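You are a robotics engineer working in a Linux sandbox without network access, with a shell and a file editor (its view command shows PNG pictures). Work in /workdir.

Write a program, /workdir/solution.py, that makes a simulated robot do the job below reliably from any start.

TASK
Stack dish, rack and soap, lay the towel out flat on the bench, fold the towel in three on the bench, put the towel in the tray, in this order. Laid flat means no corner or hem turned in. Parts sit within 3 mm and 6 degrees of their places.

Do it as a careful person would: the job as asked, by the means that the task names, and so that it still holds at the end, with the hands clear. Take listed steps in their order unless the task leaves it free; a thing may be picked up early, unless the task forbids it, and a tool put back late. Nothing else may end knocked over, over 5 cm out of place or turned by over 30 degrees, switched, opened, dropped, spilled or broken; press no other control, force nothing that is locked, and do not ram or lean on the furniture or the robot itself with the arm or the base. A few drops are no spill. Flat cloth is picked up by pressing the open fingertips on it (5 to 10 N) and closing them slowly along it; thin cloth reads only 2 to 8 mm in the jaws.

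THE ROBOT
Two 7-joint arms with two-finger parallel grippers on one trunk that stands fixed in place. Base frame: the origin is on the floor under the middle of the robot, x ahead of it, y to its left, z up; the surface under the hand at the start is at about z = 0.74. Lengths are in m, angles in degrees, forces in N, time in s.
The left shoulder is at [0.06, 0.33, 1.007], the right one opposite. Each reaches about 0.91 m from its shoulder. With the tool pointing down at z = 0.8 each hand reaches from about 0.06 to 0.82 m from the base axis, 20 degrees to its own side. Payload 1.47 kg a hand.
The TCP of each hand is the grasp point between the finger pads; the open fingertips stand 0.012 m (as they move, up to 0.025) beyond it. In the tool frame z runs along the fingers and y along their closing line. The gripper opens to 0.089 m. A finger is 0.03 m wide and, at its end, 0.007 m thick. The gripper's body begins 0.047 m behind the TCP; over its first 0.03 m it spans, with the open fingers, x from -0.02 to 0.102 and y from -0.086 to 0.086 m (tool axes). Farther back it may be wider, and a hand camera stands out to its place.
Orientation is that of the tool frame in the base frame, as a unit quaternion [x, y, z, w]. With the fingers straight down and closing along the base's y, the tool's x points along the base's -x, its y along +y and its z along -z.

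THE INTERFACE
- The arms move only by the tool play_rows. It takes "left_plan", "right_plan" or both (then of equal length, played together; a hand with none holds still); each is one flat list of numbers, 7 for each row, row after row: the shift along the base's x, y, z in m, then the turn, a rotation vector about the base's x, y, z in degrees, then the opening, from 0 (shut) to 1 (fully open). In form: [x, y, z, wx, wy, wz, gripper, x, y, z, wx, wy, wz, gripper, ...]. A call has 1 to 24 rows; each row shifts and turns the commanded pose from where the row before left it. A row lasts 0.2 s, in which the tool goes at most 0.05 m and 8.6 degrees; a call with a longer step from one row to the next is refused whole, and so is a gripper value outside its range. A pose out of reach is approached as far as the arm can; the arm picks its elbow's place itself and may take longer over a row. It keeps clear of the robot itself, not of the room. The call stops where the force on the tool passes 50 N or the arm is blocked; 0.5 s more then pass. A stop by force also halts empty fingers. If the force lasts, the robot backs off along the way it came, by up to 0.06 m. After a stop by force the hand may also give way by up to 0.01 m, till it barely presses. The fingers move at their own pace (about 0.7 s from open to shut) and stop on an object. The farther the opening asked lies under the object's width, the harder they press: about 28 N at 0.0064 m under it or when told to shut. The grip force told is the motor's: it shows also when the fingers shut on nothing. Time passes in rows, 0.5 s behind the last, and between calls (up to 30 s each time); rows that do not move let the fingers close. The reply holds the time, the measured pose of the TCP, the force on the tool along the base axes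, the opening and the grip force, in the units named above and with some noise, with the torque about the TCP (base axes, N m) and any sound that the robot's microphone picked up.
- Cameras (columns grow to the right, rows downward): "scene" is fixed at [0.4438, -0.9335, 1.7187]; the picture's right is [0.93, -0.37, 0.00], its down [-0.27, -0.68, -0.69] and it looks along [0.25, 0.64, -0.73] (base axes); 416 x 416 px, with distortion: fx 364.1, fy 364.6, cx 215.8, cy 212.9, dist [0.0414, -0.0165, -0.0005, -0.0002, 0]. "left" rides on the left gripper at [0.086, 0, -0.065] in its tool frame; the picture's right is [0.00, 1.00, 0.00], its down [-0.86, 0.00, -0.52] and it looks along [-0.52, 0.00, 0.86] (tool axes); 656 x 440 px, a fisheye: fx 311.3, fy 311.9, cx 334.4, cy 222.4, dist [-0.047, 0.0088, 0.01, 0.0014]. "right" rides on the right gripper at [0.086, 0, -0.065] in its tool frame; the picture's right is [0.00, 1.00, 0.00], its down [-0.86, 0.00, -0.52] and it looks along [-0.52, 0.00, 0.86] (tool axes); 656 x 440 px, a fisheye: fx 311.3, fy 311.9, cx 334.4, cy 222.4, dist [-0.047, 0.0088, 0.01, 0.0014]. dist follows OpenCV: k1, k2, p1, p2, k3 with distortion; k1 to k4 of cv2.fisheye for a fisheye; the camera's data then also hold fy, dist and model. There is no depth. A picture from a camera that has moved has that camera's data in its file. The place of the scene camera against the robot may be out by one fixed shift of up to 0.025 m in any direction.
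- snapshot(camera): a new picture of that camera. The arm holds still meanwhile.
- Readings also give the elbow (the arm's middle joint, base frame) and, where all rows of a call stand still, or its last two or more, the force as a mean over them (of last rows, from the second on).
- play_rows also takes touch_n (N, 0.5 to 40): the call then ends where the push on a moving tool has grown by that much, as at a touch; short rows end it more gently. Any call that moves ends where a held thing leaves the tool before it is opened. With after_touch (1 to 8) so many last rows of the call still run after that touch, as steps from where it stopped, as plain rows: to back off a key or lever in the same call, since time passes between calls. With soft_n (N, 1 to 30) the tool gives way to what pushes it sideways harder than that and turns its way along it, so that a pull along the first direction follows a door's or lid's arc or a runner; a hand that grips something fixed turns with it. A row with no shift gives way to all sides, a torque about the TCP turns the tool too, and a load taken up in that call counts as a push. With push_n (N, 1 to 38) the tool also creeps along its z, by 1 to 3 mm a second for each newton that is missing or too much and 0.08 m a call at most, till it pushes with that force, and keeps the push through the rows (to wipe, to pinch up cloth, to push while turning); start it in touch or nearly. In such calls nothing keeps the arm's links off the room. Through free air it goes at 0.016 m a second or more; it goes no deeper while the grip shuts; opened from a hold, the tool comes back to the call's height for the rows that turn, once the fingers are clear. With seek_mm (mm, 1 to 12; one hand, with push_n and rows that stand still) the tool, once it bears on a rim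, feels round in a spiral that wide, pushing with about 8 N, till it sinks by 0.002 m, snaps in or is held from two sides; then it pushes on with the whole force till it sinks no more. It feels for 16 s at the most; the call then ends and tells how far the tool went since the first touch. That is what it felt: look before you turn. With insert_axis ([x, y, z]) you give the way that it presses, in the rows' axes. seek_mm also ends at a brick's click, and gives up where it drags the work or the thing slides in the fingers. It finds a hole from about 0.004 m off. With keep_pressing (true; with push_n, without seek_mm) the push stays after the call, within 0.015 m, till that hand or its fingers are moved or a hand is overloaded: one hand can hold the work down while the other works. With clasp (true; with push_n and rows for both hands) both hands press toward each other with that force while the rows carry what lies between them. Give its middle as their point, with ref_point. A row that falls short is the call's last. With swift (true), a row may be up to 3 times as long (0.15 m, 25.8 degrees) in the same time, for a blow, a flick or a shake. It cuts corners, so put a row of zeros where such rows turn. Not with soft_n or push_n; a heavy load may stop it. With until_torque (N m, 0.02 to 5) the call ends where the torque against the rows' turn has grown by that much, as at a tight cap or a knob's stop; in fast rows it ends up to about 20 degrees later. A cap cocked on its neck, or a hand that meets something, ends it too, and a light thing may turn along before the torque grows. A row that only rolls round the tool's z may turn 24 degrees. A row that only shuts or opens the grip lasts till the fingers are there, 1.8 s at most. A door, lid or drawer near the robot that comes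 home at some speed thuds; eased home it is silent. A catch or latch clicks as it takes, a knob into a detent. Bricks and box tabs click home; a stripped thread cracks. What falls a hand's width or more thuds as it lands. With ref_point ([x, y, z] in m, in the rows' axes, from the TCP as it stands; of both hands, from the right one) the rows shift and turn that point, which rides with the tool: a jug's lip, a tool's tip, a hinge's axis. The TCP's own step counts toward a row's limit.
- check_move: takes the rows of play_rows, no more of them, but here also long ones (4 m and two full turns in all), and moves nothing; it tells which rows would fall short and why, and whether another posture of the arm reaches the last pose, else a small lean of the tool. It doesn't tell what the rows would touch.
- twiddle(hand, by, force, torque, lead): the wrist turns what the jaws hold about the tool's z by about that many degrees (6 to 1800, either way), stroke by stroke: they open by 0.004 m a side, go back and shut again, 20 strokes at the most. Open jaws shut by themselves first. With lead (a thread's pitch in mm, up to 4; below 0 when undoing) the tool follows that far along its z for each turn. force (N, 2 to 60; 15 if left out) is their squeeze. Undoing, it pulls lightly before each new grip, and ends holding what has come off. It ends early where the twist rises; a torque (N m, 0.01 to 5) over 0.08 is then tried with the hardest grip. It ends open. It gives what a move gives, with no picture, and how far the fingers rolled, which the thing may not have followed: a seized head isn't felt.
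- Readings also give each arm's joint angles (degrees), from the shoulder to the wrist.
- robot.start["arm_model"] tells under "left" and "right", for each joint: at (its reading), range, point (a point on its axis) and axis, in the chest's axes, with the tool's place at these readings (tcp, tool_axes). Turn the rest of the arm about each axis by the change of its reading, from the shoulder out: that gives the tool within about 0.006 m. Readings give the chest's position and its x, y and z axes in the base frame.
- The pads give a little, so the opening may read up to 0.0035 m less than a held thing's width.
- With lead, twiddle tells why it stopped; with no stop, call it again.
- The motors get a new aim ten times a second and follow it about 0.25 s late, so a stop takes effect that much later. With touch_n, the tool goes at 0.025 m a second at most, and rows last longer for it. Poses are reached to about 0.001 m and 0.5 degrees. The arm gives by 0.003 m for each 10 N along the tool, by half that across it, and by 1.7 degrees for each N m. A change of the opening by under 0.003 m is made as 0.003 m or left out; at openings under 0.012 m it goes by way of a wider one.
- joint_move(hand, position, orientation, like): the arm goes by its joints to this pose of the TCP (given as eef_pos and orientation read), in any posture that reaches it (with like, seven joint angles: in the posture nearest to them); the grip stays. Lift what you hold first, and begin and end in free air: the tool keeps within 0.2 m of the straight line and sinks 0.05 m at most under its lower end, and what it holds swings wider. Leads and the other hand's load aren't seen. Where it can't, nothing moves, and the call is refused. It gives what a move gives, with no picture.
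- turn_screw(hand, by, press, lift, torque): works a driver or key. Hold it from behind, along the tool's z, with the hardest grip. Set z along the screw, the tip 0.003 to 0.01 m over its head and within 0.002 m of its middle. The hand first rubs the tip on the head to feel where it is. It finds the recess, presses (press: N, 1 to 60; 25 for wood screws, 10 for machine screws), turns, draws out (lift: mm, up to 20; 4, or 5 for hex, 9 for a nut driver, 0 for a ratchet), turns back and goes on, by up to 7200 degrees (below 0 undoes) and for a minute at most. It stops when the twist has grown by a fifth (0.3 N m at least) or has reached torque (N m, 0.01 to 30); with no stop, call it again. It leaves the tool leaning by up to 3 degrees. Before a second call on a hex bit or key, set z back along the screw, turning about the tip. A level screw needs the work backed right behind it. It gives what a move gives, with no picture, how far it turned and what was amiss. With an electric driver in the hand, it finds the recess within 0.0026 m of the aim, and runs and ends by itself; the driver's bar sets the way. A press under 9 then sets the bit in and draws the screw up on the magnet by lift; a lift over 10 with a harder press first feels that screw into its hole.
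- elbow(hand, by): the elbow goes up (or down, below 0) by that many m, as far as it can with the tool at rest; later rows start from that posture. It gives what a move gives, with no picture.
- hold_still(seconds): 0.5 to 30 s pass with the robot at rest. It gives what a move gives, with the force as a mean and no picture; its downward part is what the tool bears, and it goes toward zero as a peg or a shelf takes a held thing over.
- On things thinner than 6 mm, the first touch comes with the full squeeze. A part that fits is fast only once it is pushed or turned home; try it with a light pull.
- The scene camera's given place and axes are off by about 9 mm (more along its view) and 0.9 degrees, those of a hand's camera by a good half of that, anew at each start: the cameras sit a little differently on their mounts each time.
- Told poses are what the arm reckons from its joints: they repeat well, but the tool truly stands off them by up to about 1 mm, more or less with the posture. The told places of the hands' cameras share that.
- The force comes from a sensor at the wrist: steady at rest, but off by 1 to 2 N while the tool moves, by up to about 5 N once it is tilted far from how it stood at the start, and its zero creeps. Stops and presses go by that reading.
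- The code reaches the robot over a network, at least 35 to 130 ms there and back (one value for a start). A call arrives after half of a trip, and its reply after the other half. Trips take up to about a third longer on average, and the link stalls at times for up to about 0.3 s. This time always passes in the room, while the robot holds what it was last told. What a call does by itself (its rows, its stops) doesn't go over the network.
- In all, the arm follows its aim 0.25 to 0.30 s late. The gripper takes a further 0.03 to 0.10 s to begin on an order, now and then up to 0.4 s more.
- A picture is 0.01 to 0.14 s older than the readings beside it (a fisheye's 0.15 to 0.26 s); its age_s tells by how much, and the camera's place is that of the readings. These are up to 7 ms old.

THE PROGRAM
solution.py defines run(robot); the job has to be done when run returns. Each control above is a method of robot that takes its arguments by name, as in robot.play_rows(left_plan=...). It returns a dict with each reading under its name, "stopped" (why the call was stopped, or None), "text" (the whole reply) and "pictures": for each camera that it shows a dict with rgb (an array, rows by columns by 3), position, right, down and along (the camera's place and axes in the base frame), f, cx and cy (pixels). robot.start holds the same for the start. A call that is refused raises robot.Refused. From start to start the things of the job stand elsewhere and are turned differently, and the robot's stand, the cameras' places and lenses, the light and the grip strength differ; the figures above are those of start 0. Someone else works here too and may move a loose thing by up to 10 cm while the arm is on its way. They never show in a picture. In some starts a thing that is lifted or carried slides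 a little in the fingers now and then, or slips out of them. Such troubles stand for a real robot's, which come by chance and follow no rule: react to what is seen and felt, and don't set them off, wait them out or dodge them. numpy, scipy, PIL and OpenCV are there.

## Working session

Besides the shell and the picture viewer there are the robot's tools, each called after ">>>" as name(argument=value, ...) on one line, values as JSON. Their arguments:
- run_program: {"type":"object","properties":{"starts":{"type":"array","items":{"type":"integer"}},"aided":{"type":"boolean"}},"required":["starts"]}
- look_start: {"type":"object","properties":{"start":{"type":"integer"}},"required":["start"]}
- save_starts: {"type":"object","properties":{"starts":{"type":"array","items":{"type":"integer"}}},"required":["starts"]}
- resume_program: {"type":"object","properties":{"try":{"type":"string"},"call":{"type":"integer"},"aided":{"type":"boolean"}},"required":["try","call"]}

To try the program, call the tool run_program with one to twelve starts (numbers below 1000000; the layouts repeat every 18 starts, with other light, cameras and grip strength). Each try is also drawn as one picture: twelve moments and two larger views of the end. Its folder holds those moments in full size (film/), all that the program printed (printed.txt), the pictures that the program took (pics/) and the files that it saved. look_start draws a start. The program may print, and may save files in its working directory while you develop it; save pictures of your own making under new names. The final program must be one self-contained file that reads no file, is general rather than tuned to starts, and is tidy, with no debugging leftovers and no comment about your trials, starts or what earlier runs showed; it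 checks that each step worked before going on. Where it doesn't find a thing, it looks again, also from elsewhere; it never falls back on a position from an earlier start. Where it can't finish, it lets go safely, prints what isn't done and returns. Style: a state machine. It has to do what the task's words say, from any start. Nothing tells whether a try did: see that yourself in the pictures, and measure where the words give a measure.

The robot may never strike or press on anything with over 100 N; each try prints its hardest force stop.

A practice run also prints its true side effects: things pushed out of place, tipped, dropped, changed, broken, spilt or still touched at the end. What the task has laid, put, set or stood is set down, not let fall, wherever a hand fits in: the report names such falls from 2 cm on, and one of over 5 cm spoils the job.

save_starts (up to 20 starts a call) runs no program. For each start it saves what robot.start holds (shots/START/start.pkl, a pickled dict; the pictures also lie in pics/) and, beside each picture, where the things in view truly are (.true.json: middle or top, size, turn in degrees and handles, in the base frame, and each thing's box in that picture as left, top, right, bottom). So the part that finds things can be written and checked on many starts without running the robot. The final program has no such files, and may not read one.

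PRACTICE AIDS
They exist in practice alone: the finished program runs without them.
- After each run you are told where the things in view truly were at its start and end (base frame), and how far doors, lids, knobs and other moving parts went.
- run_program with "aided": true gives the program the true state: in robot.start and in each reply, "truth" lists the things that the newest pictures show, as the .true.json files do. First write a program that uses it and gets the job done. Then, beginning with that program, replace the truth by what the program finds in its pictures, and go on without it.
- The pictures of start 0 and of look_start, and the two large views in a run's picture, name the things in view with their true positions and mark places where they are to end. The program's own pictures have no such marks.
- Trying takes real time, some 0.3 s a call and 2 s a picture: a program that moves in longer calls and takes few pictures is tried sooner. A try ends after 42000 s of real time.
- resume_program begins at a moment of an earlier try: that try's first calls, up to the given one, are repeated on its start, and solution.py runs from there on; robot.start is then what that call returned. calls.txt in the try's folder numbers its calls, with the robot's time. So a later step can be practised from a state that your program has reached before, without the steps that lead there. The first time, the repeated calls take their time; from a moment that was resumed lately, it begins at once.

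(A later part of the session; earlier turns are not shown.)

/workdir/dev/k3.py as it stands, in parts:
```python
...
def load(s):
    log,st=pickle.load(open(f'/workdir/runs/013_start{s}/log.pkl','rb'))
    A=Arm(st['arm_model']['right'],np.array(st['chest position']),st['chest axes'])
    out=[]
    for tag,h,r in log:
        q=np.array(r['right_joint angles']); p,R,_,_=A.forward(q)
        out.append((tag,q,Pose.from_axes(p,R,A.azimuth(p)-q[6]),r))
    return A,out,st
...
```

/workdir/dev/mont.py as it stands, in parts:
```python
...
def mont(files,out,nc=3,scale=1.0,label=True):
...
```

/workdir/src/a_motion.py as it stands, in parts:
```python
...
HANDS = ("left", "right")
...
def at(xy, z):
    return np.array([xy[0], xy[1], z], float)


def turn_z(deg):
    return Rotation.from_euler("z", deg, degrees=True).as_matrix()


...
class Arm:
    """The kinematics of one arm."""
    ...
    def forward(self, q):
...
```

```bash
cd /workdir && for f in dev/e1.py dev/e2.py dev/e3.py dev/e4.py dev/e5.py dev/e7.py dev/k4.py dev/mont.py; do echo "#### $f"; cat $f; done; cat start0/pics/000_left.json; ls shots/0 shots/0/pics; cat shots/0/pics/*scene.true.json
```

```text
#### dev/e1.py
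def run(robot):
    g=Rig(robot)
    k=np.array([0.584,-0.069]); d=np.array([-1.0,0.0])
    for inset,op,yaw in ((0.035,0.85,0),(0.045,1.0,0),(0.025,0.8,90)):
        P=Pose(at(k+inset*d,0.82),yaw)
        g.follow({'left':P},grips={'left':op})
        xpinch(g,{'left':P},op,z=0.768)
        robot.snapshot(camera='left')
        g.follow({'left':P.moved_to(at(P.p,0.80))}); tell(g,'left')
        t=tw(robot.snapshot(camera='left'))
        if g.opening('left')>0.002: break
        k=np.array(t['own_corners'][1][:2])
    g.follow({'left':[Pose([0.50,0.03,1.0],30),Pose([0.33,0.07,1.20],45)],'right':[Pose([0.45,-0.14,1.0],-30),Pose([0.33,-0.13,1.20],-45)]},gentle=True); tell(g,*HANDS)
    for i in range(5):
        g.follow({h:g.pose(h).shifted(dy=SIDE[h]*0.008) for h in HANDS}); tell(g,*HANDS)
        if abs(g.force('left')[1]-g.force('right')[1])>2.5: break
    tw(robot.snapshot(camera='scene'))
    y={h:g.pose(h).p[1] for h in HANDS}
    g.follow({h:[Pose([0.35,y[h],1.12],45*SIDE[h]),Pose([0.68,y[h],0.82],45*SIDE[h],(10,0)),Pose([0.725,y[h],0.772],45*SIDE[h],(10,0))] for h in HANDS},step=0.03,gentle=True); tell(g,*HANDS)
    g.set_grip({h:0.5 for h in HANDS})
    g.follow({h:g.pose(h).shifted(dz=0.08) for h in HANDS},grips={h:1 for h in HANDS})
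    g.follow({'right':Pose([0.45,-0.3,1.05]),'left':above(g,'left',[0.54,0],0.42)})
    tw(robot.snapshot(camera='left'))
    g.wait(0.5); tell(g,*HANDS)
#### dev/e2.py
def fold(g,robot,spec,travel,op,zend):
    ypinch(g,spec,op)
    for h in HANDS: robot.snapshot(camera=h)
    r=np.linalg.norm(travel)/2; u=unit(travel)
    paths={}
    for h in HANDS:
        p=g.pose(h); c=p.p[:2]
        paths[h]=[Pose(at(c+u*r*s,0.768+zz),p.yaw,p.lean*(1-s/2)) for s,zz in ((0.1,0.025),(0.55,0.07),(1.0,0.085))]
    g.follow(paths,step=0.025); tell(g,*HANDS); tw(robot.snapshot(camera='left'))
    for h in HANDS:
        c=paths[h][-1].p[:2]-u*r
        paths[h]=[Pose(at(c+u*r*s,0.768+zz),paths[h][-1].yaw) for s,zz in ((1.5,0.07),(1.9,0.03),(2.0,zend))]
    g.follow(paths,step=0.025); tell(g,*HANDS); tw(robot.snapshot(camera='left'))
    g.set_grip({h:0.35 for h in HANDS})
    g.follow({h:g.pose(h).shifted(dz=0.06) for h in HANDS},step=0.02)
    g.follow({'right':Pose([0.5,-0.3,0.95]),'left':above(g,'left',[0.58,-0.02],0.33)},grips={h:1 for h in HANDS})
    return corners(robot)
def run(robot):
    g=Rig(robot)
    C=np.array([[0.759, -0.165, 0.744], [0.753, 0.114, 0.763], [0.385, 0.135, 0.743], [0.37, -0.163, 0.744]])[:,:2]
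    v=unit(C[2]-C[3]); u=-across(v); yaw=bearing(u)
    op=0.05
    spec={'left':(C[2]+0.02*u-0.045*v,yaw,-v*op/2),'right':(C[3]+0.02*u+0.045*v,yaw,v*op/2)}
    C=fold(g,robot,spec,u*0.215,op,0.010)[:,:2]
    spec={'left':(C[1]-0.045*u-0.02*v,yaw+90,-u*op/2),'right':(C[0]-0.045*u+0.02*v,yaw-90,-u*op/2)}
    C=fold(g,robot,spec,-u*0.19,op,0.018)
    g.wait(0.5); tell(g,*HANDS)
#### dev/e3.py
def fold(g,robot,spec,travel,op,zend,peak=0.085):
    H=list(spec)
    ypinch(g,spec,op)
    r=np.linalg.norm(travel)/2; u=unit(travel)
    paths={}
    for h in H:
        p=g.pose(h); c=p.p[:2]
        paths[h]=[Pose(at(c+u*r*s,0.768+zz),p.yaw) for s,zz in ((0.1,0.025),(0.55,peak*.82),(1.0,peak),(1.5,peak*.82),(1.9,zend+0.02),(2.0,zend))]
    g.follow(paths,step=0.025); tell(g,*H); tw(robot.snapshot(camera=H[0]))
    g.set_grip({h:0.35 for h in H})
    g.follow({h:g.pose(h).shifted(dz=0.06) for h in H},step=0.02)
    g.follow({'right':Pose([0.5,-0.3,0.95]),'left':above(g,'left',[0.58,-0.02],0.33)},grips={h:1 for h in HANDS})
    return corners(robot)
def run(robot):
    g=Rig(robot)
    C=np.array([[0.759, -0.165, 0.744], [0.753, 0.114, 0.763], [0.385, 0.135, 0.743], [0.37, -0.163, 0.744]])[:,:2]
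    v=unit(C[2]-C[3]); u=-across(v); yaw=bearing(u)
    op=0.05
    spec={'left':((C[2]+C[3])/2+0.045*u,yaw-90,u*op/2)}
    C=fold(g,robot,spec,u*0.185,op,0.008)[:,:2]
    spec={'left':(C[1]-0.045*u-0.02*v,yaw+90,-u*op/2),'right':(C[0]-0.045*u+0.02*v,yaw-90,-u*op/2)}
    C=fold(g,robot,spec,-u*0.18,op,0.018)
    g.wait(0.5); tell(g,*HANDS)
#### dev/e4.py
def fold(g,robot,spec,travel,op,zend,peak=0.085):
    H=list(spec)
    ypinch(g,spec,op)
    r=np.linalg.norm(travel)/2; u=unit(travel)
    paths={}
    for h in H:
        p=g.pose(h); c=p.p[:2]
        paths[h]=[Pose(at(c+u*r*s,0.768+zz),p.yaw) for s,zz in ((0.1,0.025),(0.55,peak*.82),(1.0,peak),(1.5,peak*.82),(1.9,zend+0.02),(2.0,zend))]
    g.follow(paths,step=0.025); tell(g,*H); tw(robot.snapshot(camera=H[0]))
    g.set_grip({h:0.35 for h in H})
    g.follow({h:g.pose(h).shifted(dz=0.06) for h in H},step=0.02)
    g.follow({'right':Pose([0.5,-0.3,0.95]),'left':above(g,'left',[0.58,-0.02],0.33)},grips={h:1 for h in HANDS})
    return corners(robot)
def run(robot):
    g=Rig(robot)
    C=np.array([[0.759, -0.165, 0.744], [0.753, 0.114, 0.763], [0.385, 0.135, 0.743], [0.37, -0.163, 0.744]])[:,:2]
    v=unit(C[2]-C[3]); u=-across(v); yaw=bearing(u)
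    op=0.05
    spec={'left':(C[2]+0.045*u-0.025*v,yaw+90,u*op/2),'right':(C[3]+0.045*u+0.025*v,yaw-90,u*op/2)}
    C=fold(g,robot,spec,u*0.185,op,0.008)[:,:2]
    spec={'left':(C[1]-0.045*u-0.025*v,yaw+90,-u*op/2),'right':(C[0]-0.045*u+0.025*v,yaw-90,-u*op/2)}
    C=fold(g,robot,spec,-u*0.17,op,0.016)
    g.wait(0.5); tell(g,*HANDS)

    print(C)
    mid=(C[0]+C[1])/2+0.06*np.r_[u,0]
    end=C[0][:2]+0.06*u
    # end pinch, closing along v, rolled so that the outer finger is lower
    op=0.07
    P=Pose(at(end+0.024*v,0.80),yaw,v*12)
    g.follow({'left':Pose([0.5,0.25,1.0]),'right':[P.shifted(dz=0.05),P.moved_to(at(P.p,0.772))]},grips={'right':op/FULL_OPENING})
    o=op/FULL_OPENING; n=8
    g.play({'right':[np.r_[np.zeros(6),o]]*3+[np.r_[v*0.015/n,np.zeros(4),x] for x in np.linspace(o,0,n+1)[1:]]+[np.zeros(7)]},push_n=8); tell(g,'right')
    robot.snapshot(camera='right')
    p=g.pose('right')
    g.follow({'right':Pose(at(p.p[:2]+0.02*v,0.86),yaw)},step=0.025); tell(g,'right'); robot.snapshot(camera='right')
    g.follow({'right':Pose(at(p.p[:2]+0.1*v,1.07),yaw),'left':Pose([0.5,0.22,0.98],-80,heading(-80)*45)},step=0.025); tell(g,'right'); tw(robot.snapshot(camera='left'))
    # lay in the tray: tip at far end, drag toward the robot
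    t=np.array([0.519,-0.361]); a=heading(-14)
    g.follow({'right':[Pose(at(t+0.17*a,1.07),-14-90),Pose(at(t+0.14*a,1.01),-14-90),Pose(at(t-0.08*a,0.82),-14-90),Pose(at(t-0.115*a,0.78),-14-90)]},step=0.025,gentle=True); tell(g,'right')
    tw(robot.snapshot(camera='scene'))
    g.set_grip({'right':0.6})
    g.follow({'right':[g.pose('right').shifted(dz=0.08),above(g,'right',t,0.33)]},grips={'right':1})
    tw(robot.snapshot(camera='right'))
#### dev/e5.py
def run(robot):
    g=Rig(robot)
    C=np.array([[0.513, -0.152, 0.766], [0.509, 0.132, 0.751], [0.614, 0.126, 0.761], [0.601, -0.168, 0.769]])
    v=np.array([0.03,1.0]); u=-across(v); yaw=bearing(u)
    end=np.array([0.572,-0.168])
    # end pinch, closing along v, rolled so that the outer finger is lower
    op=0.07
    P=Pose(at(end+0.024*v,0.80),yaw,v*12)
    g.follow({'left':Pose([0.5,0.25,1.0]),'right':[P.shifted(dz=0.05),P.moved_to(at(P.p,0.772))]},grips={'right':op/FULL_OPENING})
    o=op/FULL_OPENING; n=8
    g.play({'right':[np.r_[np.zeros(6),o]]*3+[np.r_[v*0.015/n,np.zeros(4),x] for x in np.linspace(o,0,n+1)[1:]]+[np.zeros(7)]},push_n=8); tell(g,'right')
    robot.snapshot(camera='right')
    p=g.pose('right')
    g.follow({'right':Pose(at(p.p[:2]+0.02*v,0.86),yaw)},step=0.025); tell(g,'right'); robot.snapshot(camera='right')
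    g.follow({'right':Pose(at(p.p[:2]+0.1*v,1.07),yaw),'left':Pose([0.5,0.22,0.98],-80,heading(-80)*45)},step=0.025); tell(g,'right'); tw(robot.snapshot(camera='left'))
    # lay in the tray: tip at far end, drag toward the robot
    t=np.array([0.519,-0.361]); a=heading(-14)
    g.follow({'right':[Pose(at(t+0.17*a,1.07),-14-90),Pose(at(t+0.14*a,1.01),-14-90),Pose(at(t-0.08*a,0.82),-14-90),Pose(at(t-0.115*a,0.78),-14-90)]},step=0.025,gentle=True); tell(g,'right')
    tw(robot.snapshot(camera='scene'))
    g.set_grip({'right':0.6})
    g.follow({'right':[g.pose('right').shifted(dz=0.08),above(g,'right',t,0.33)]},grips={'right':1})
    tw(robot.snapshot(camera='right'))
#### dev/e7.py
def run(robot):
    g=Rig(robot); log=[]
    rng=np.random.default_rng(1)
    h='right'
    g.take_posture(h,Pose([0.45,-0.3,1.05]))
    def rec(tag): log.append((tag,h,{k:v for k,v in g.now.items() if k!='pictures'}))
    rec('jm')
    for i in range(3):
        g.set_grip({h:1},rows=8); rec('still')
    for i in range(50):
        if i%10==0 and i:
            g.take_posture(h,Pose([0.5,-0.2,1.0])); rec('jm')
        while True:
            p=np.array([rng.uniform(0.3,0.68),rng.uniform(-0.35,0.0),rng.uniform(0.9,1.22)])
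            P=Pose(p,rng.uniform(-90,60),rng.uniform(-1,1,2)*[20,12]+[15,0])
            if g.arm[h].slack(P)>0.02: break
        a=g.pose(h)
        n=3 if i%2 else 1
        for k in range(n):
            g.follow({h:a.toward(P,(k+1)/n)}); rec('move')
    pickle.dump((log,{k:v for k,v in robot.start.items() if k!='pictures'}),open('log.pkl','wb')); print(time.time()-T0)
#### dev/k4.py
exec(open('/workdir/dev/k3.py').read().split("if __name__")[0])
d=pickle.load(open(f'/workdir/shots/0/start.pkl','rb'))
AA={h:Arm(d['arm_model'][h],np.array(d['chest position']),d['chest axes']) for h in HANDS}
def P(h,q):
    p,R,_,_=AA[h].forward(q); return Pose.from_axes(p,R,AA[h].azimuth(p)+SIDE[h]*q[6])
for h,a,b in (('left',[-7.5,50.7,47.5,94.8,-44.1,54.6,98.9],[-76.9,10.9,100.0,107.6,-28.7,48.8,35.2]),
 ('left',[-13.4,-34.0,22.5,138.1,11.7,54.3,2.8],[-7.3,51.0,47.6,94.2,-44.0,55.5,98.8]),
 ('left',[8.1,-13.5,9.2,117.2,2.0,76.1,16.4],[6.1,-5.0,30.3,134.8,-33.8,28.7,64.0]),
 ('left',[6.1,-5.0,30.3,134.8,-33.8,28.7,64.0],[1.4,34.4,22.9,101.4,-17.5,47.3,74.3]),
 ('left',[-76.9,10.9,100.0,107.6,-28.7,48.8,35.2],[-82.3,14.7,104.6,109.1,-32.5,49.2,35.2]),
 ('left',[-91,-20,128,138,31,32,9],[-101,-26,125,115,27,51,6]),
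 ('left',[-118,-46,150,84,25,55,24],[-92,18,146,93,-9,102,98]),
 ('left',[-97.0,21.6,149.7,91.9,-11.2,106.7,96.4],[-99.8,29.1,150.3,96.4,-14.7,109.1,94.0]),
 ('right',[-19,38,40,112,-20,35,31],[-6,26,39,94,-18,65,39]),
 ('right',[-10,31,35,113,-27,43,133],[-45,-6,47,124,5,59,0])):
    a=np.array(a,float);b=np.array(b,float)
    print(h,b,'res',b-sim(AA[h],a,P(h,a),P(h,b)))
mx=0
for s in (0,1,10):
    A,L,st=load(s)
    for (t0,q0,P0,r0),(t1,q1,P1,r1) in zip(L,L[1:]):
        if t1=='move':
            e=q1-sim(A,q0,P0,P1)
            if np.abs(e).max()>2: print(s,q0,q1,e,np.array(r1['right_eef_pos'])*100,[x for x in r1['text'].split('\n') if 'reach' in x])
#### dev/mont.py
import sys,cv2,numpy as np,os
def mont(files,out,nc=3,scale=1.0,label=True):
    ims=[]
    for f in files:
        im=cv2.imread(f) if isinstance(f,str) else f.copy()
        if scale!=1: im=cv2.resize(im,None,fx=scale,fy=scale,interpolation=cv2.INTER_AREA if scale<1 else cv2.INTER_CUBIC)
        if label and isinstance(f,str): cv2.putText(im,os.path.basename(f)[:-4],(3,14),0,0.5,(0,255,255),1)
        ims.append(im)
    H=max(i.shape[0] for i in ims);W=max(i.shape[1] for i in ims)
    nr=(len(ims)+nc-1)//nc
    M=np.zeros((H*nr,W*min(nc,len(ims)),3),np.uint8)
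    for k,i in enumerate(ims): M[k//nc*H:k//nc*H+i.shape[0],k%nc*W:k%nc*W+i.shape[1]]=i
    cv2.imwrite(out,M)
if __name__=='__main__':
    mont(sys.argv[3:],'/workdir/pics/m.png',int(sys.argv[1]),float(sys.argv[2]))
{"position": [0.3872, 0.3464, 1.0858], "right": [0.0005, 1.0, 0.0], "down": [0.8555, -0.0004, 0.5177], "along": [0.5177, -0.0001, -0.8555], "f": 311.3, "cx": 334.4, "cy": 222.4, "fy": 311.9, "dist": [-0.047, 0.0088, 0.01, 0.0014], "model": "fisheye", "age_s": 0.193}shots/0:
pics
start.pkl

shots/0/pics:
000_left.json
000_left.png
000_left.true.json
000_right.json
000_right.png
000_right.true.json
000_scene.json
000_scene.png
000_scene.true.json
{"time_s": 0.0, "things": [{"name": "white soap dish", "centre": [0.648, 0.344, 0.762], "size": [0.12, 0.084, 0.02], "yaw": 146.0, "tilt": 10, "foot_top_z": [0.74, 0.785], "box": [125, 141, 159, 162]}, {"name": "slatted soap rack", "centre": [0.499, 0.274, 0.762], "size": [0.104, 0.068, 0.018], "yaw": -81.0, "tilt": 0, "foot_top_z": [0.753, 0.771], "box": [98, 158, 123, 181]}, {"name": "green soap", "centre": [0.407, 0.263, 0.765], "size": [0.076, 0.046, 0.024], "yaw": -87.0, "tilt": 0, "foot_top_z": [0.753, 0.777], "box": [80, 167, 95, 184]}, {"name": "towel", "centre": [0.526, 0.056, 0.764], "corners": [[0.435, 0.028, 0.776], [0.536, -0.074, 0.75], [0.617, 0.137, 0.743], [0.579, 0.161, 0.772]], "top_z": 0.798, "own_corners": [[0.499, -0.046, 0.743], [0.585, 0.03, 0.743], [0.617, 0.137, 0.743], [0.449, 0.002, 0.772]], "lies_open": 0.21, "box": [104, 179, 148, 229]}, {"name": "bench", "top": [0.699, -0.065, 0.74], "size": [1.2, 0.8], "yaw": -94.0}, {"name": "tray inside", "top": [0.519, -0.361, 0.745], "size": [0.2, 0.35], "yaw": -104.0}, {"name": "small black work board", "centre": [0.511, 0.275, 0.746], "size": [0.15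, 0.28, 0.013], "yaw": -83.0, "tilt": 0, "foot_top_z": [0.74, 0.753], "box": [74, 155, 153, 194]}, {"name": "tray", "centre": [0.519, -0.361, 0.754], "size": [0.215, 0.365, 0.028], "yaw": -104.0, "tilt": 0, "foot_top_z": [0.74, 0.768], "box": [91, 259, 224, 342]}]}
```

View /workdir/start0/pics/000_scene.png

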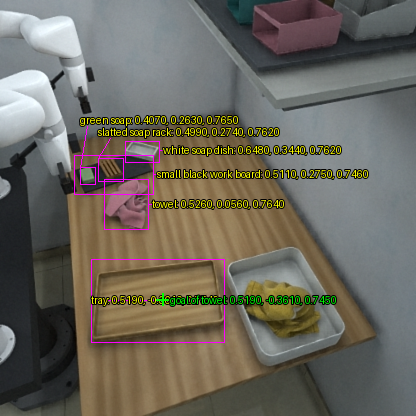

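View /workdir/start0/pics/000_left.png

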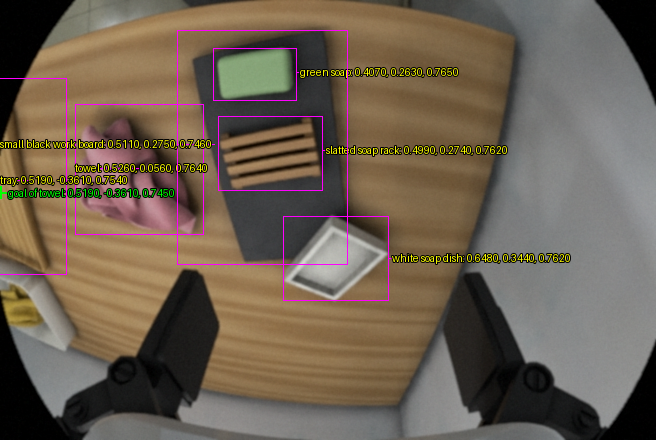

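```bash
cd /workdir && cat > dev/lay.py <<'EOF'
import json,glob,pickle,numpy as np
def truth(s):
    T={}
    for f in sorted(glob.glob(f'/workdir/shots/{s}/pics/*.true.json')):
        for t in json.load(open(f))['things']: T.setdefault(t['name'],t)
    return T
if __name__=='__main__':
  for s in range(18):
    T=truth(s); b=T['bench']; th=(b['yaw']+90+90)%180-90
    c,sn=np.cos(np.radians(th)),np.sin(np.radians(th)); R=np.array([[c,-sn],[sn,c]])
    o=np.array(b['top'][:2])-R@[0.4,0]
    def B(p): return R.T@(np.array(p[:2])-o)
    def f(n):
        t=T.get(n)
        if not t: return n[:4]+' -'
        p=B(t['centre']); return '(%.2f %.2f %4d t%d)'%(p[0],p[1],(t.get('yaw',0)-th+90)%180-90,t.get('tilt',0))
    r=B([0,0])
    print('%2d th%3d rob(%.2f %.2f) brd%s dish%s rack%s soap%s tray%s tow%s'%(s,th,r[0],r[1],f('small black work board')[:-4],f('white soap dish'),f('slatted soap rack'),f('green soap'),f('tray')[:-4],f('towel')[:10]), [n for n in T if n not in('bench','small black work board','white soap dish','slatted soap rack','green soap','tray','towel','tray inside')])
EOF
python3 dev/lay.py; python3 dev/mont.py 4 0.6 $(for s in 0 1 2 3 4 5 6 7 8 9 10 11 12 13 14 15 16 17; do echo shots/$s/pics/000_left.png; done)
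```

```text
 0 th -4 rob(-0.30 0.02) brd(0.19 0.33  -79 dish(0.32 0.40  -30 t10) rack(0.18 0.32  -77 t0) soap(0.09 0.31  -83 t0) tray(0.24 -0.31   80 tow(0.22 0.11 []
 1 th  3 rob(-0.24 0.01) brd(0.16 0.36   86 dish(0.25 0.36   86 t0) rack(0.15 0.36   88 t0) soap(0.05 0.31    4 t0) tray(0.23 -0.33   82 tow(0.23 0.03 []
 2 th 12 rob(-0.35 0.06) brd(0.18 0.35  -90 dish(0.32 0.43  -14 t18) rack(0.31 0.28  -89 t8) soap(0.12 0.29  -20 t0) tray(0.22 -0.31  -88 tow(0.24 0.08 []
 3 th 31 rob(-0.42 -0.03) brd(0.19 0.39   81 dish(0.31 0.42   47 t0) rack(0.18 0.39   83 t0) soap(0.08 0.39   78 t0) traytr tow(0.26 0.01 []
 4 th -2 rob(-0.27 0.10) brd(0.17 0.34  -82 dish(0.28 0.42    8 t0) rack(0.28 0.29   88 t8) soap(0.06 0.32  -86 t0) traytr tow(0.18 0.08 []
 5 th -1 rob(-0.22 0.07) brd(0.19 0.36   84 dish(0.31 0.44   54 t9) rack(0.17 0.31   80 t8) soap(0.09 0.37   80 t0) tray(0.21 -0.34  -86 tow(0.16 -0.0 []
 6 th -1 rob(-0.25 0.13) brd(0.16 0.35   88 dish(0.28 0.28  -21 t0) rack(0.16 0.42  -78 t8) soap(0.06 0.42  -52 t0) tray(0.21 -0.29   86 tow(0.26 0.01 []
 7 th -3 rob(-0.26 0.08) brd(0.18 0.35  -80 dish(0.30 0.43   45 t0) rack(0.08 0.41   66 t8) soap(0.09 0.30   -9 t0) tray(0.24 -0.30  -86 tow(0.25 0.01 []
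 8 th -2 rob(-0.20 0.09) brd(0.19 0.36  -77 dish(0.28 0.38  -77 t0) rack(0.18 0.36  -75 t0) soap(0.09 0.34  -81 t0) tray(0.23 -0.32  -81 tow(0.20 0.08 []
 9 th  4 rob(-0.28 0.11) brd(0.18 0.36  -90 dish(0.30 0.40  -87 t0) rack(0.18 0.40   83 t8) soap(0.13 0.30  -27 t0) tray(0.22 -0.29   73 tow(0.26 0.07 []
10 th  3 rob(-0.29 0.09) brd(0.18 0.38   82 dish(0.30 0.41   51 t0) rack(0.17 0.38   84 t0) soap(0.08 0.40   78 t0) traytr tow(0.20 0.12 []
11 th  3 rob(-0.29 0.10) brd(0.20 0.38   83 dish(0.32 0.40  -87 t0) rack(0.19 0.38   85 t0) soap(0.10 0.45  -30 t0) tray(0.23 -0.29   83 tow(0.23 -0.0 []
12 th -6 rob(-0.25 0.05) brd(0.17 0.37   87 dish(0.32 0.39   78 t13) rack(0.16 0.42  -72 t0) soap(0.07 0.38   83 t0) tray(0.24 -0.26   83 tow(0.19 0.08 []
13 th  6 rob(-0.32 0.07) brd(0.18 0.36  -90 dish(0.31 0.41   89 t0) rack(0.17 0.28  -88 t8) soap(0.09 0.38   36 t0) traytr tow(0.24 0.05 []
14 th  3 rob(-0.31 0.08) brd(0.17 0.34  -88 dish(0.27 0.27   81 t0) rack(0.16 0.34  -86 t0) soap(0.07 0.27  -28 t0) tray(0.22 -0.31  -83 tow(0.26 0.03 []
15 th -9 rob(-0.28 0.09) brd(0.21 0.37   82 dish(0.31 0.28   45 t0) rack(0.18 0.33   86 t8) soap(0.08 0.34   76 t0) traytr tow(0.18 0.09 []
16 th -1 rob(-0.27 0.02) brd(0.18 0.33  -73 dish(0.28 0.42  -32 t0) rack(0.18 0.32  -80 t0) soap(0.08 0.33  -43 t0) tray(0.21 -0.28   82 tow(0.19 0.04 []
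17 th  9 rob(-0.28 0.08) brd(0.22 0.37   89 dish(0.33 0.43   65 t0) rack(0.20 0.43   89 t8) soap(0.11 0.28   67 t14) tray(0.21 -0.33   82 tow(0.18 -0.0 []
```

View /workdir/pics/m.png

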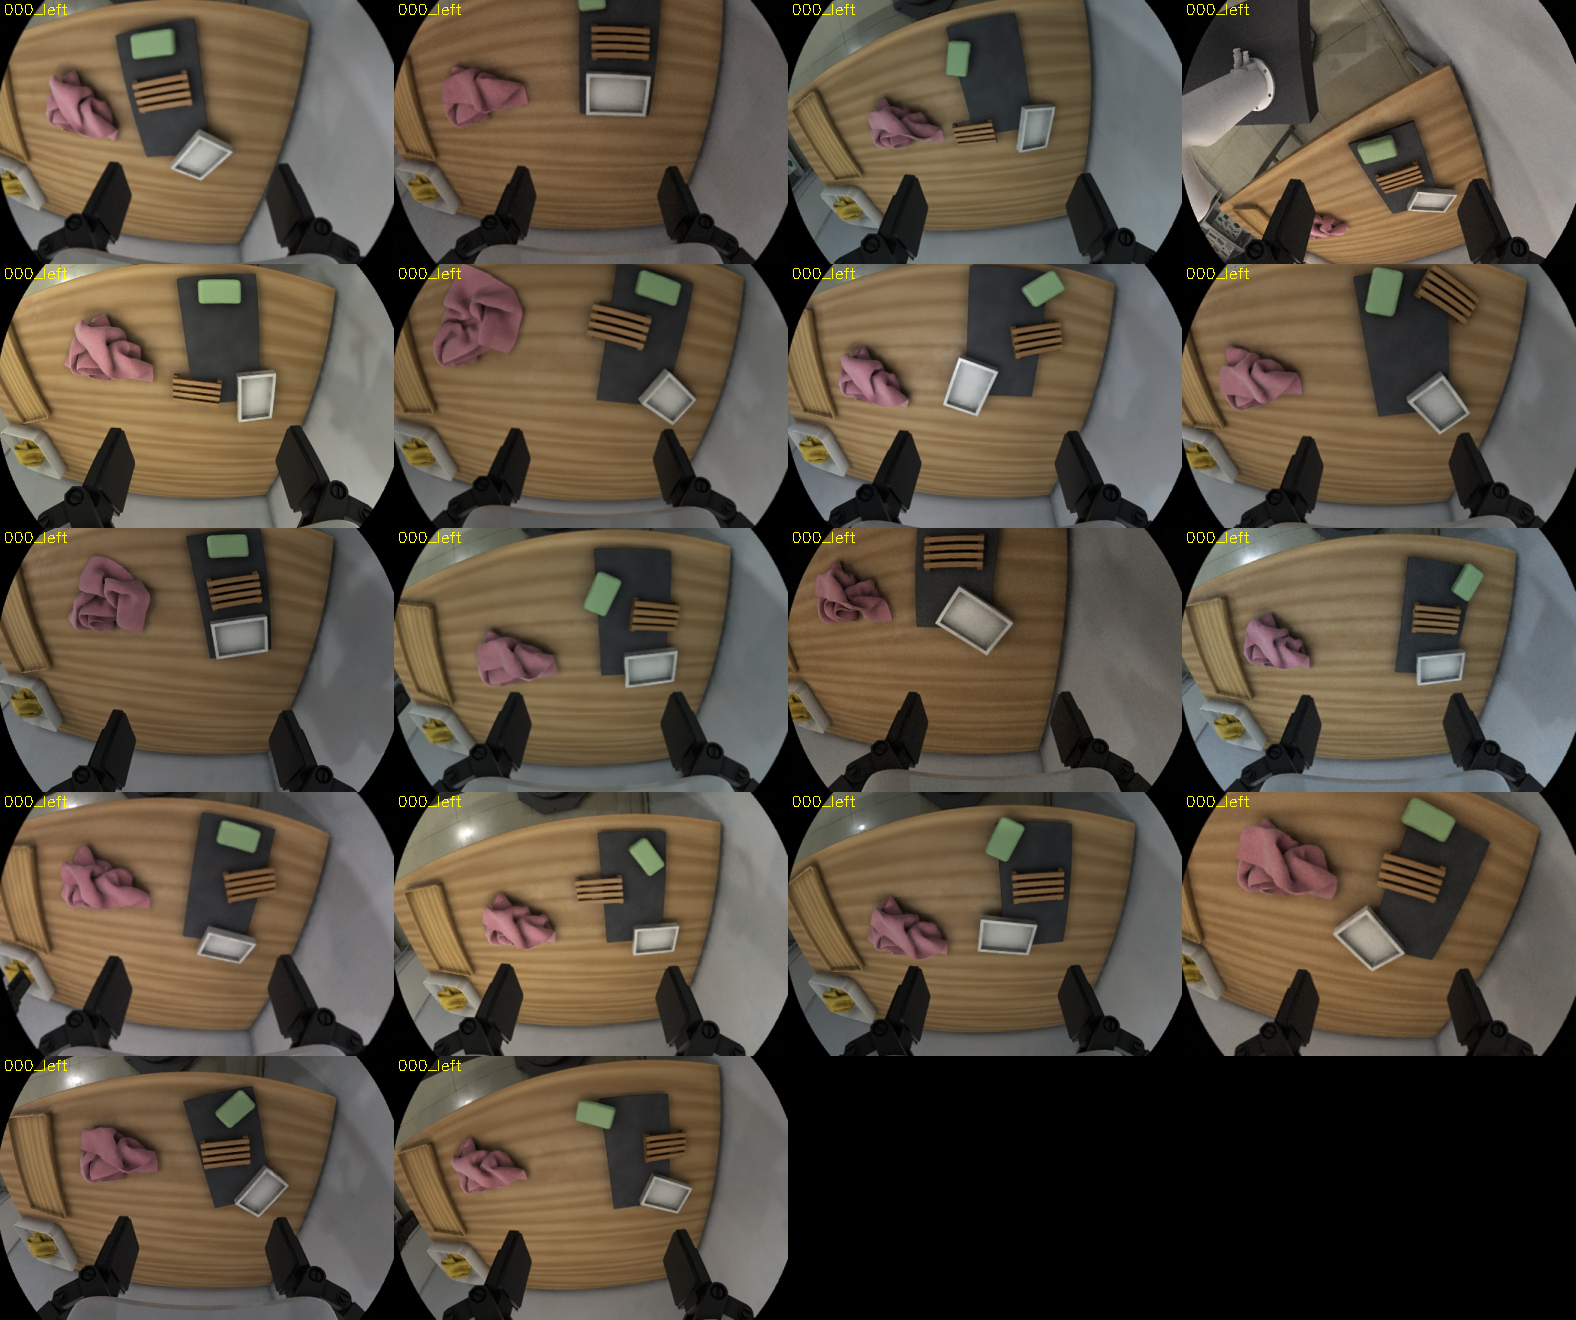

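```bash
cd /workdir && cat > dev/k5.py <<'EOF'
exec(open('/workdir/src/a_motion.py').read())
import pickle,sys
sys.path.insert(0,'dev')
from mont import mont
np.set_printoptions(precision=3,suppress=True,linewidth=190)
def proj(P,pic):
    R=np.array([pic['right'],pic['down'],pic['along']]); X=(np.atleast_2d(P)-pic['position'])@R.T
    K=np.array([[pic['f'],0,pic['cx']],[0,pic['fy'],pic['cy']],[0,0,1]])
    return cv2.projectPoints(X,np.zeros(3),np.zeros(3),K,np.array(pic['dist']))[0][:,0],X[:,2]
ims=[]
for s in map(int,sys.argv[1:]):
    d=pickle.load(open(f'shots/{s}/start.pkl','rb')); pic=d['pictures']['scene']
    im=cv2.resize(pic['rgb'][...,::-1],None,fx=1.5,fy=1.5,interpolation=cv2.INTER_CUBIC)
    for h in HANDS:
        A=Arm(d['arm_model'][h],np.array(d['chest position']),d['chest axes'])
        q=np.array(d[h+'_joint angles']); tcp,tool,pts,sp=A.forward(q)
        if s==int(sys.argv[1]): 
            print(A.limits.T); t0=A.forward(np.zeros(7)); print(t0[2],t0[3],t0[0])
        uv,z=proj(np.vstack([pts,tcp]),pic); uv=((uv+.5)*1.5).astype(int)
        for a,b in zip(uv,uv[1:]): cv2.line(im,tuple(a),tuple(b),(0,0,255),1)
        for k in (1,3,5):
            e,_=proj(np.array([pts[k]+t*sp[k] for t in (0,0.1,-0.1)]),pic); e=((e+.5)*1.5).astype(int)
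            cv2.line(im,tuple(e[0]),tuple(e[1]),(0,255,0),1);cv2.line(im,tuple(e[0]),tuple(e[2]),(255,0,0),1)
    ims.append(im)
mont(ims,'pics/m.png',3)
EOF
python3 dev/mont.py 6 0.55 $(for s in 0 1 2 3 4 5 6 7 8 9 10 11 12 13 14 15 16 17; do echo shots/$s/pics/000_scene.png; done)
```

```text
(no output)
```

View /workdir/pics/m.png

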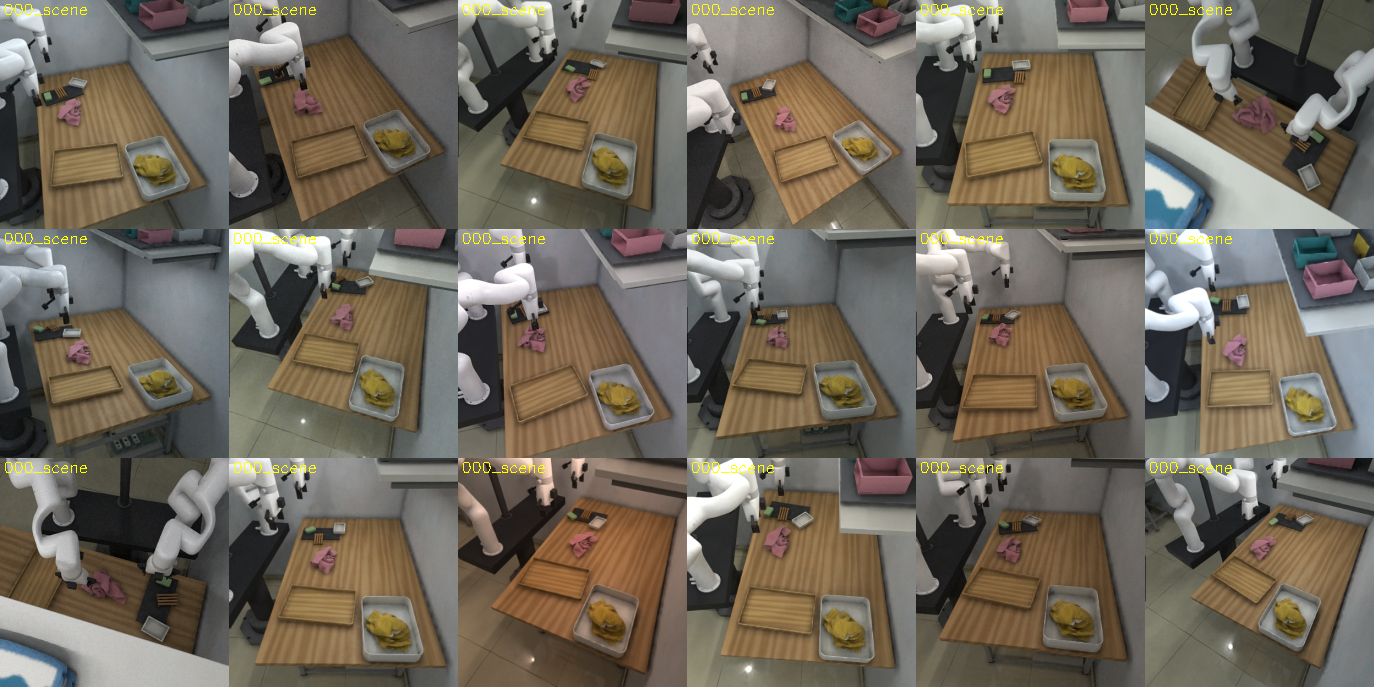

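```bash
cd /workdir && python3 dev/k5.py 5 12
```

```text
[[-175. -116. -175.   -3. -175.  -95. -175.]
 [ 175.  118.  175.  181.  175.  178.  175.]]
[[ 0.06   0.33   1.007]
 [ 0.06   0.33   1.007]
 [ 0.06   0.33   1.3  ]
 [ 0.113  0.33   1.3  ]
 [ 0.035  0.33   1.643]
 [ 0.035  0.33   1.643]
 [-0.041  0.33   1.74 ]] [[ 0.  0. -1.]
 [ 0.  1.  0.]
 [ 0. -0. -1.]
 [ 0.  1.  0.]
 [ 0. -0. -1.]
 [ 0.  1.  0.]
 [ 0.  0. -1.]] [-0.041  0.33   1.889]
[[-175. -116. -175.   -3. -175.  -95. -175.]
 [ 175.  118.  175.  181.  175.  178.  175.]]
[[ 0.06  -0.33   1.007]
 [ 0.06  -0.33   1.007]
 [ 0.06  -0.33   1.3  ]
 [ 0.112 -0.33   1.3  ]
 [ 0.035 -0.33   1.643]
 [ 0.035 -0.33   1.643]
 [-0.041 -0.33   1.74 ]] [[ 0.  0.  1.]
 [ 0.  1.  0.]
 [ 0.  0.  1.]
 [ 0.  1.  0.]
 [ 0. -0.  1.]
 [ 0.  1.  0.]
 [ 0. -0.  1.]] [-0.041 -0.33   1.889]
```

View /workdir/pics/m.png

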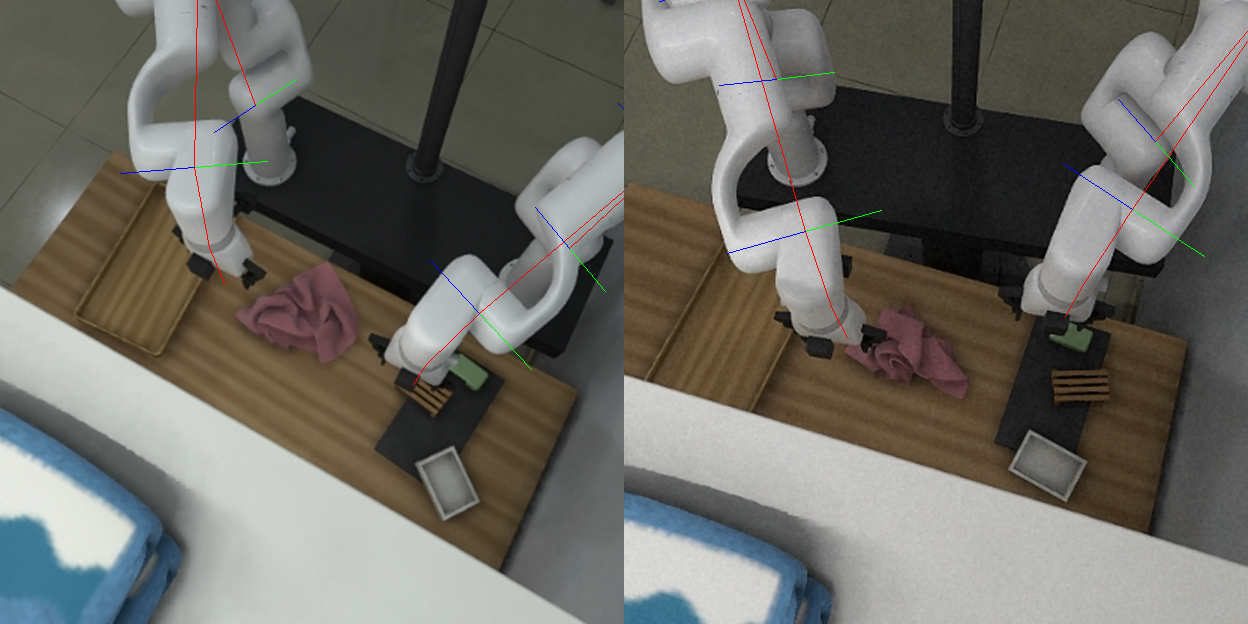

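```bash
cd /workdir && cat > dev/k6.py <<'EOF'
exec(open('/workdir/dev/k5.py').read().split('ims=[]')[0])
from lay import truth
ims=[]
for s in range(18):
    d=pickle.load(open(f'shots/{s}/start.pkl','rb')); pic=d['pictures']['scene']
    im=pic['rgb'][...,::-1].copy()
    b=truth(s)['bench']; th=(b['yaw']+90+90)%180-90; R=turn_z(th); o=at(b['top'],0)-R@[0.4,0,0]
    for a,c,col in (([0.45,-0.4,1.42],[0.45,0.6,1.42],(0,0,255)),([0,0.6,0.74],[0.8,0.6,0.74],(0,255,0)),([0.8,-0.6,0.74],[0.8,0.6,0.74],(0,255,0))):
        P=np.linspace(a,c,60)@R.T+o; uv,z=proj(P,pic)
        for u,zz in zip(uv,z):
            if zz>0.1 and np.abs(u).max()<1e4: cv2.circle(im,tuple(u.astype(int)),1,col,-1)
    ims.append(im); print(s,np.round((np.array(pic['position'])-o)@R,2), d['left_eef_pos'],d['right_eef_pos'])
mont(ims,'pics/m.png',6,0.6)
EOF
python3 dev/k6.py
```

```text
0 [ 0.21 -0.88  1.72] [0.4737, 0.3462, 1.0204] [0.3755, -0.1123, 1.0698]
1 [ 0.09 -0.86  1.74] [0.4424, 0.3269, 1.0308] [0.4592, -0.0566, 1.0259]
2 [ 0.53 -0.89  1.69] [0.4401, 0.3886, 1.1018] [0.4625, 0.0047, 1.0634]
3 [-0.01 -0.78  1.77] [0.0657, 0.624, 1.0283] [0.3896, 0.0399, 1.0945]
4 [ 0.4  -1.22  1.89] [0.429, 0.174, 1.0528] [0.3507, -0.1742, 1.0987]
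5 [0.47 0.24 2.08] [0.4242, 0.1852, 1.0126] [0.4278, -0.1763, 1.0661]
6 [-0.02 -1.33  1.66] [0.4251, 0.1826, 1.0548] [0.4274, -0.1787, 1.0413]
7 [ 0.53 -0.87  1.72] [0.4558, 0.1989, 0.9981] [0.4304, -0.1701, 1.017]
8 [ 0.24 -0.87  1.73] [0.4236, 0.1867, 1.0737] [0.4198, -0.1963, 1.0468]
9 [ 0.3  -1.03  1.5 ] [0.4174, 0.2, 1.0391] [0.4479, -0.1148, 1.0095]
10 [ 0.28 -1.03  1.54] [0.5473, 0.3769, 1.0223] [0.3714, -0.1224, 1.0793]
11 [ 0.28 -0.76  1.84] [0.4284, 0.1747, 1.0639] [0.4282, -0.1751, 1.0312]
12 [0.48 0.23 2.09] [0.4084, 0.219, 1.0515] [0.4912, -0.1067, 1.0073]
13 [ 0.41 -0.98  1.6 ] [0.3966, 0.2386, 1.0876] [0.3757, -0.1112, 1.0961]
14 [ 0.63 -0.92  1.63] [0.4244, 0.1847, 1.039] [0.4278, -0.176, 1.0507]
15 [ 0.41 -0.82  1.8 ] [0.4909, 0.121, 0.9927] [0.3833, -0.2596, 1.1013]
16 [ 0.47 -1.    1.57] [0.3972, 0.2374, 1.0731] [0.3751, -0.1137, 1.0942]
17 [ 0.66 -0.89  1.64] [0.3859, 0.255, 1.0806] [0.4476, -0.1189, 0.9988]
```

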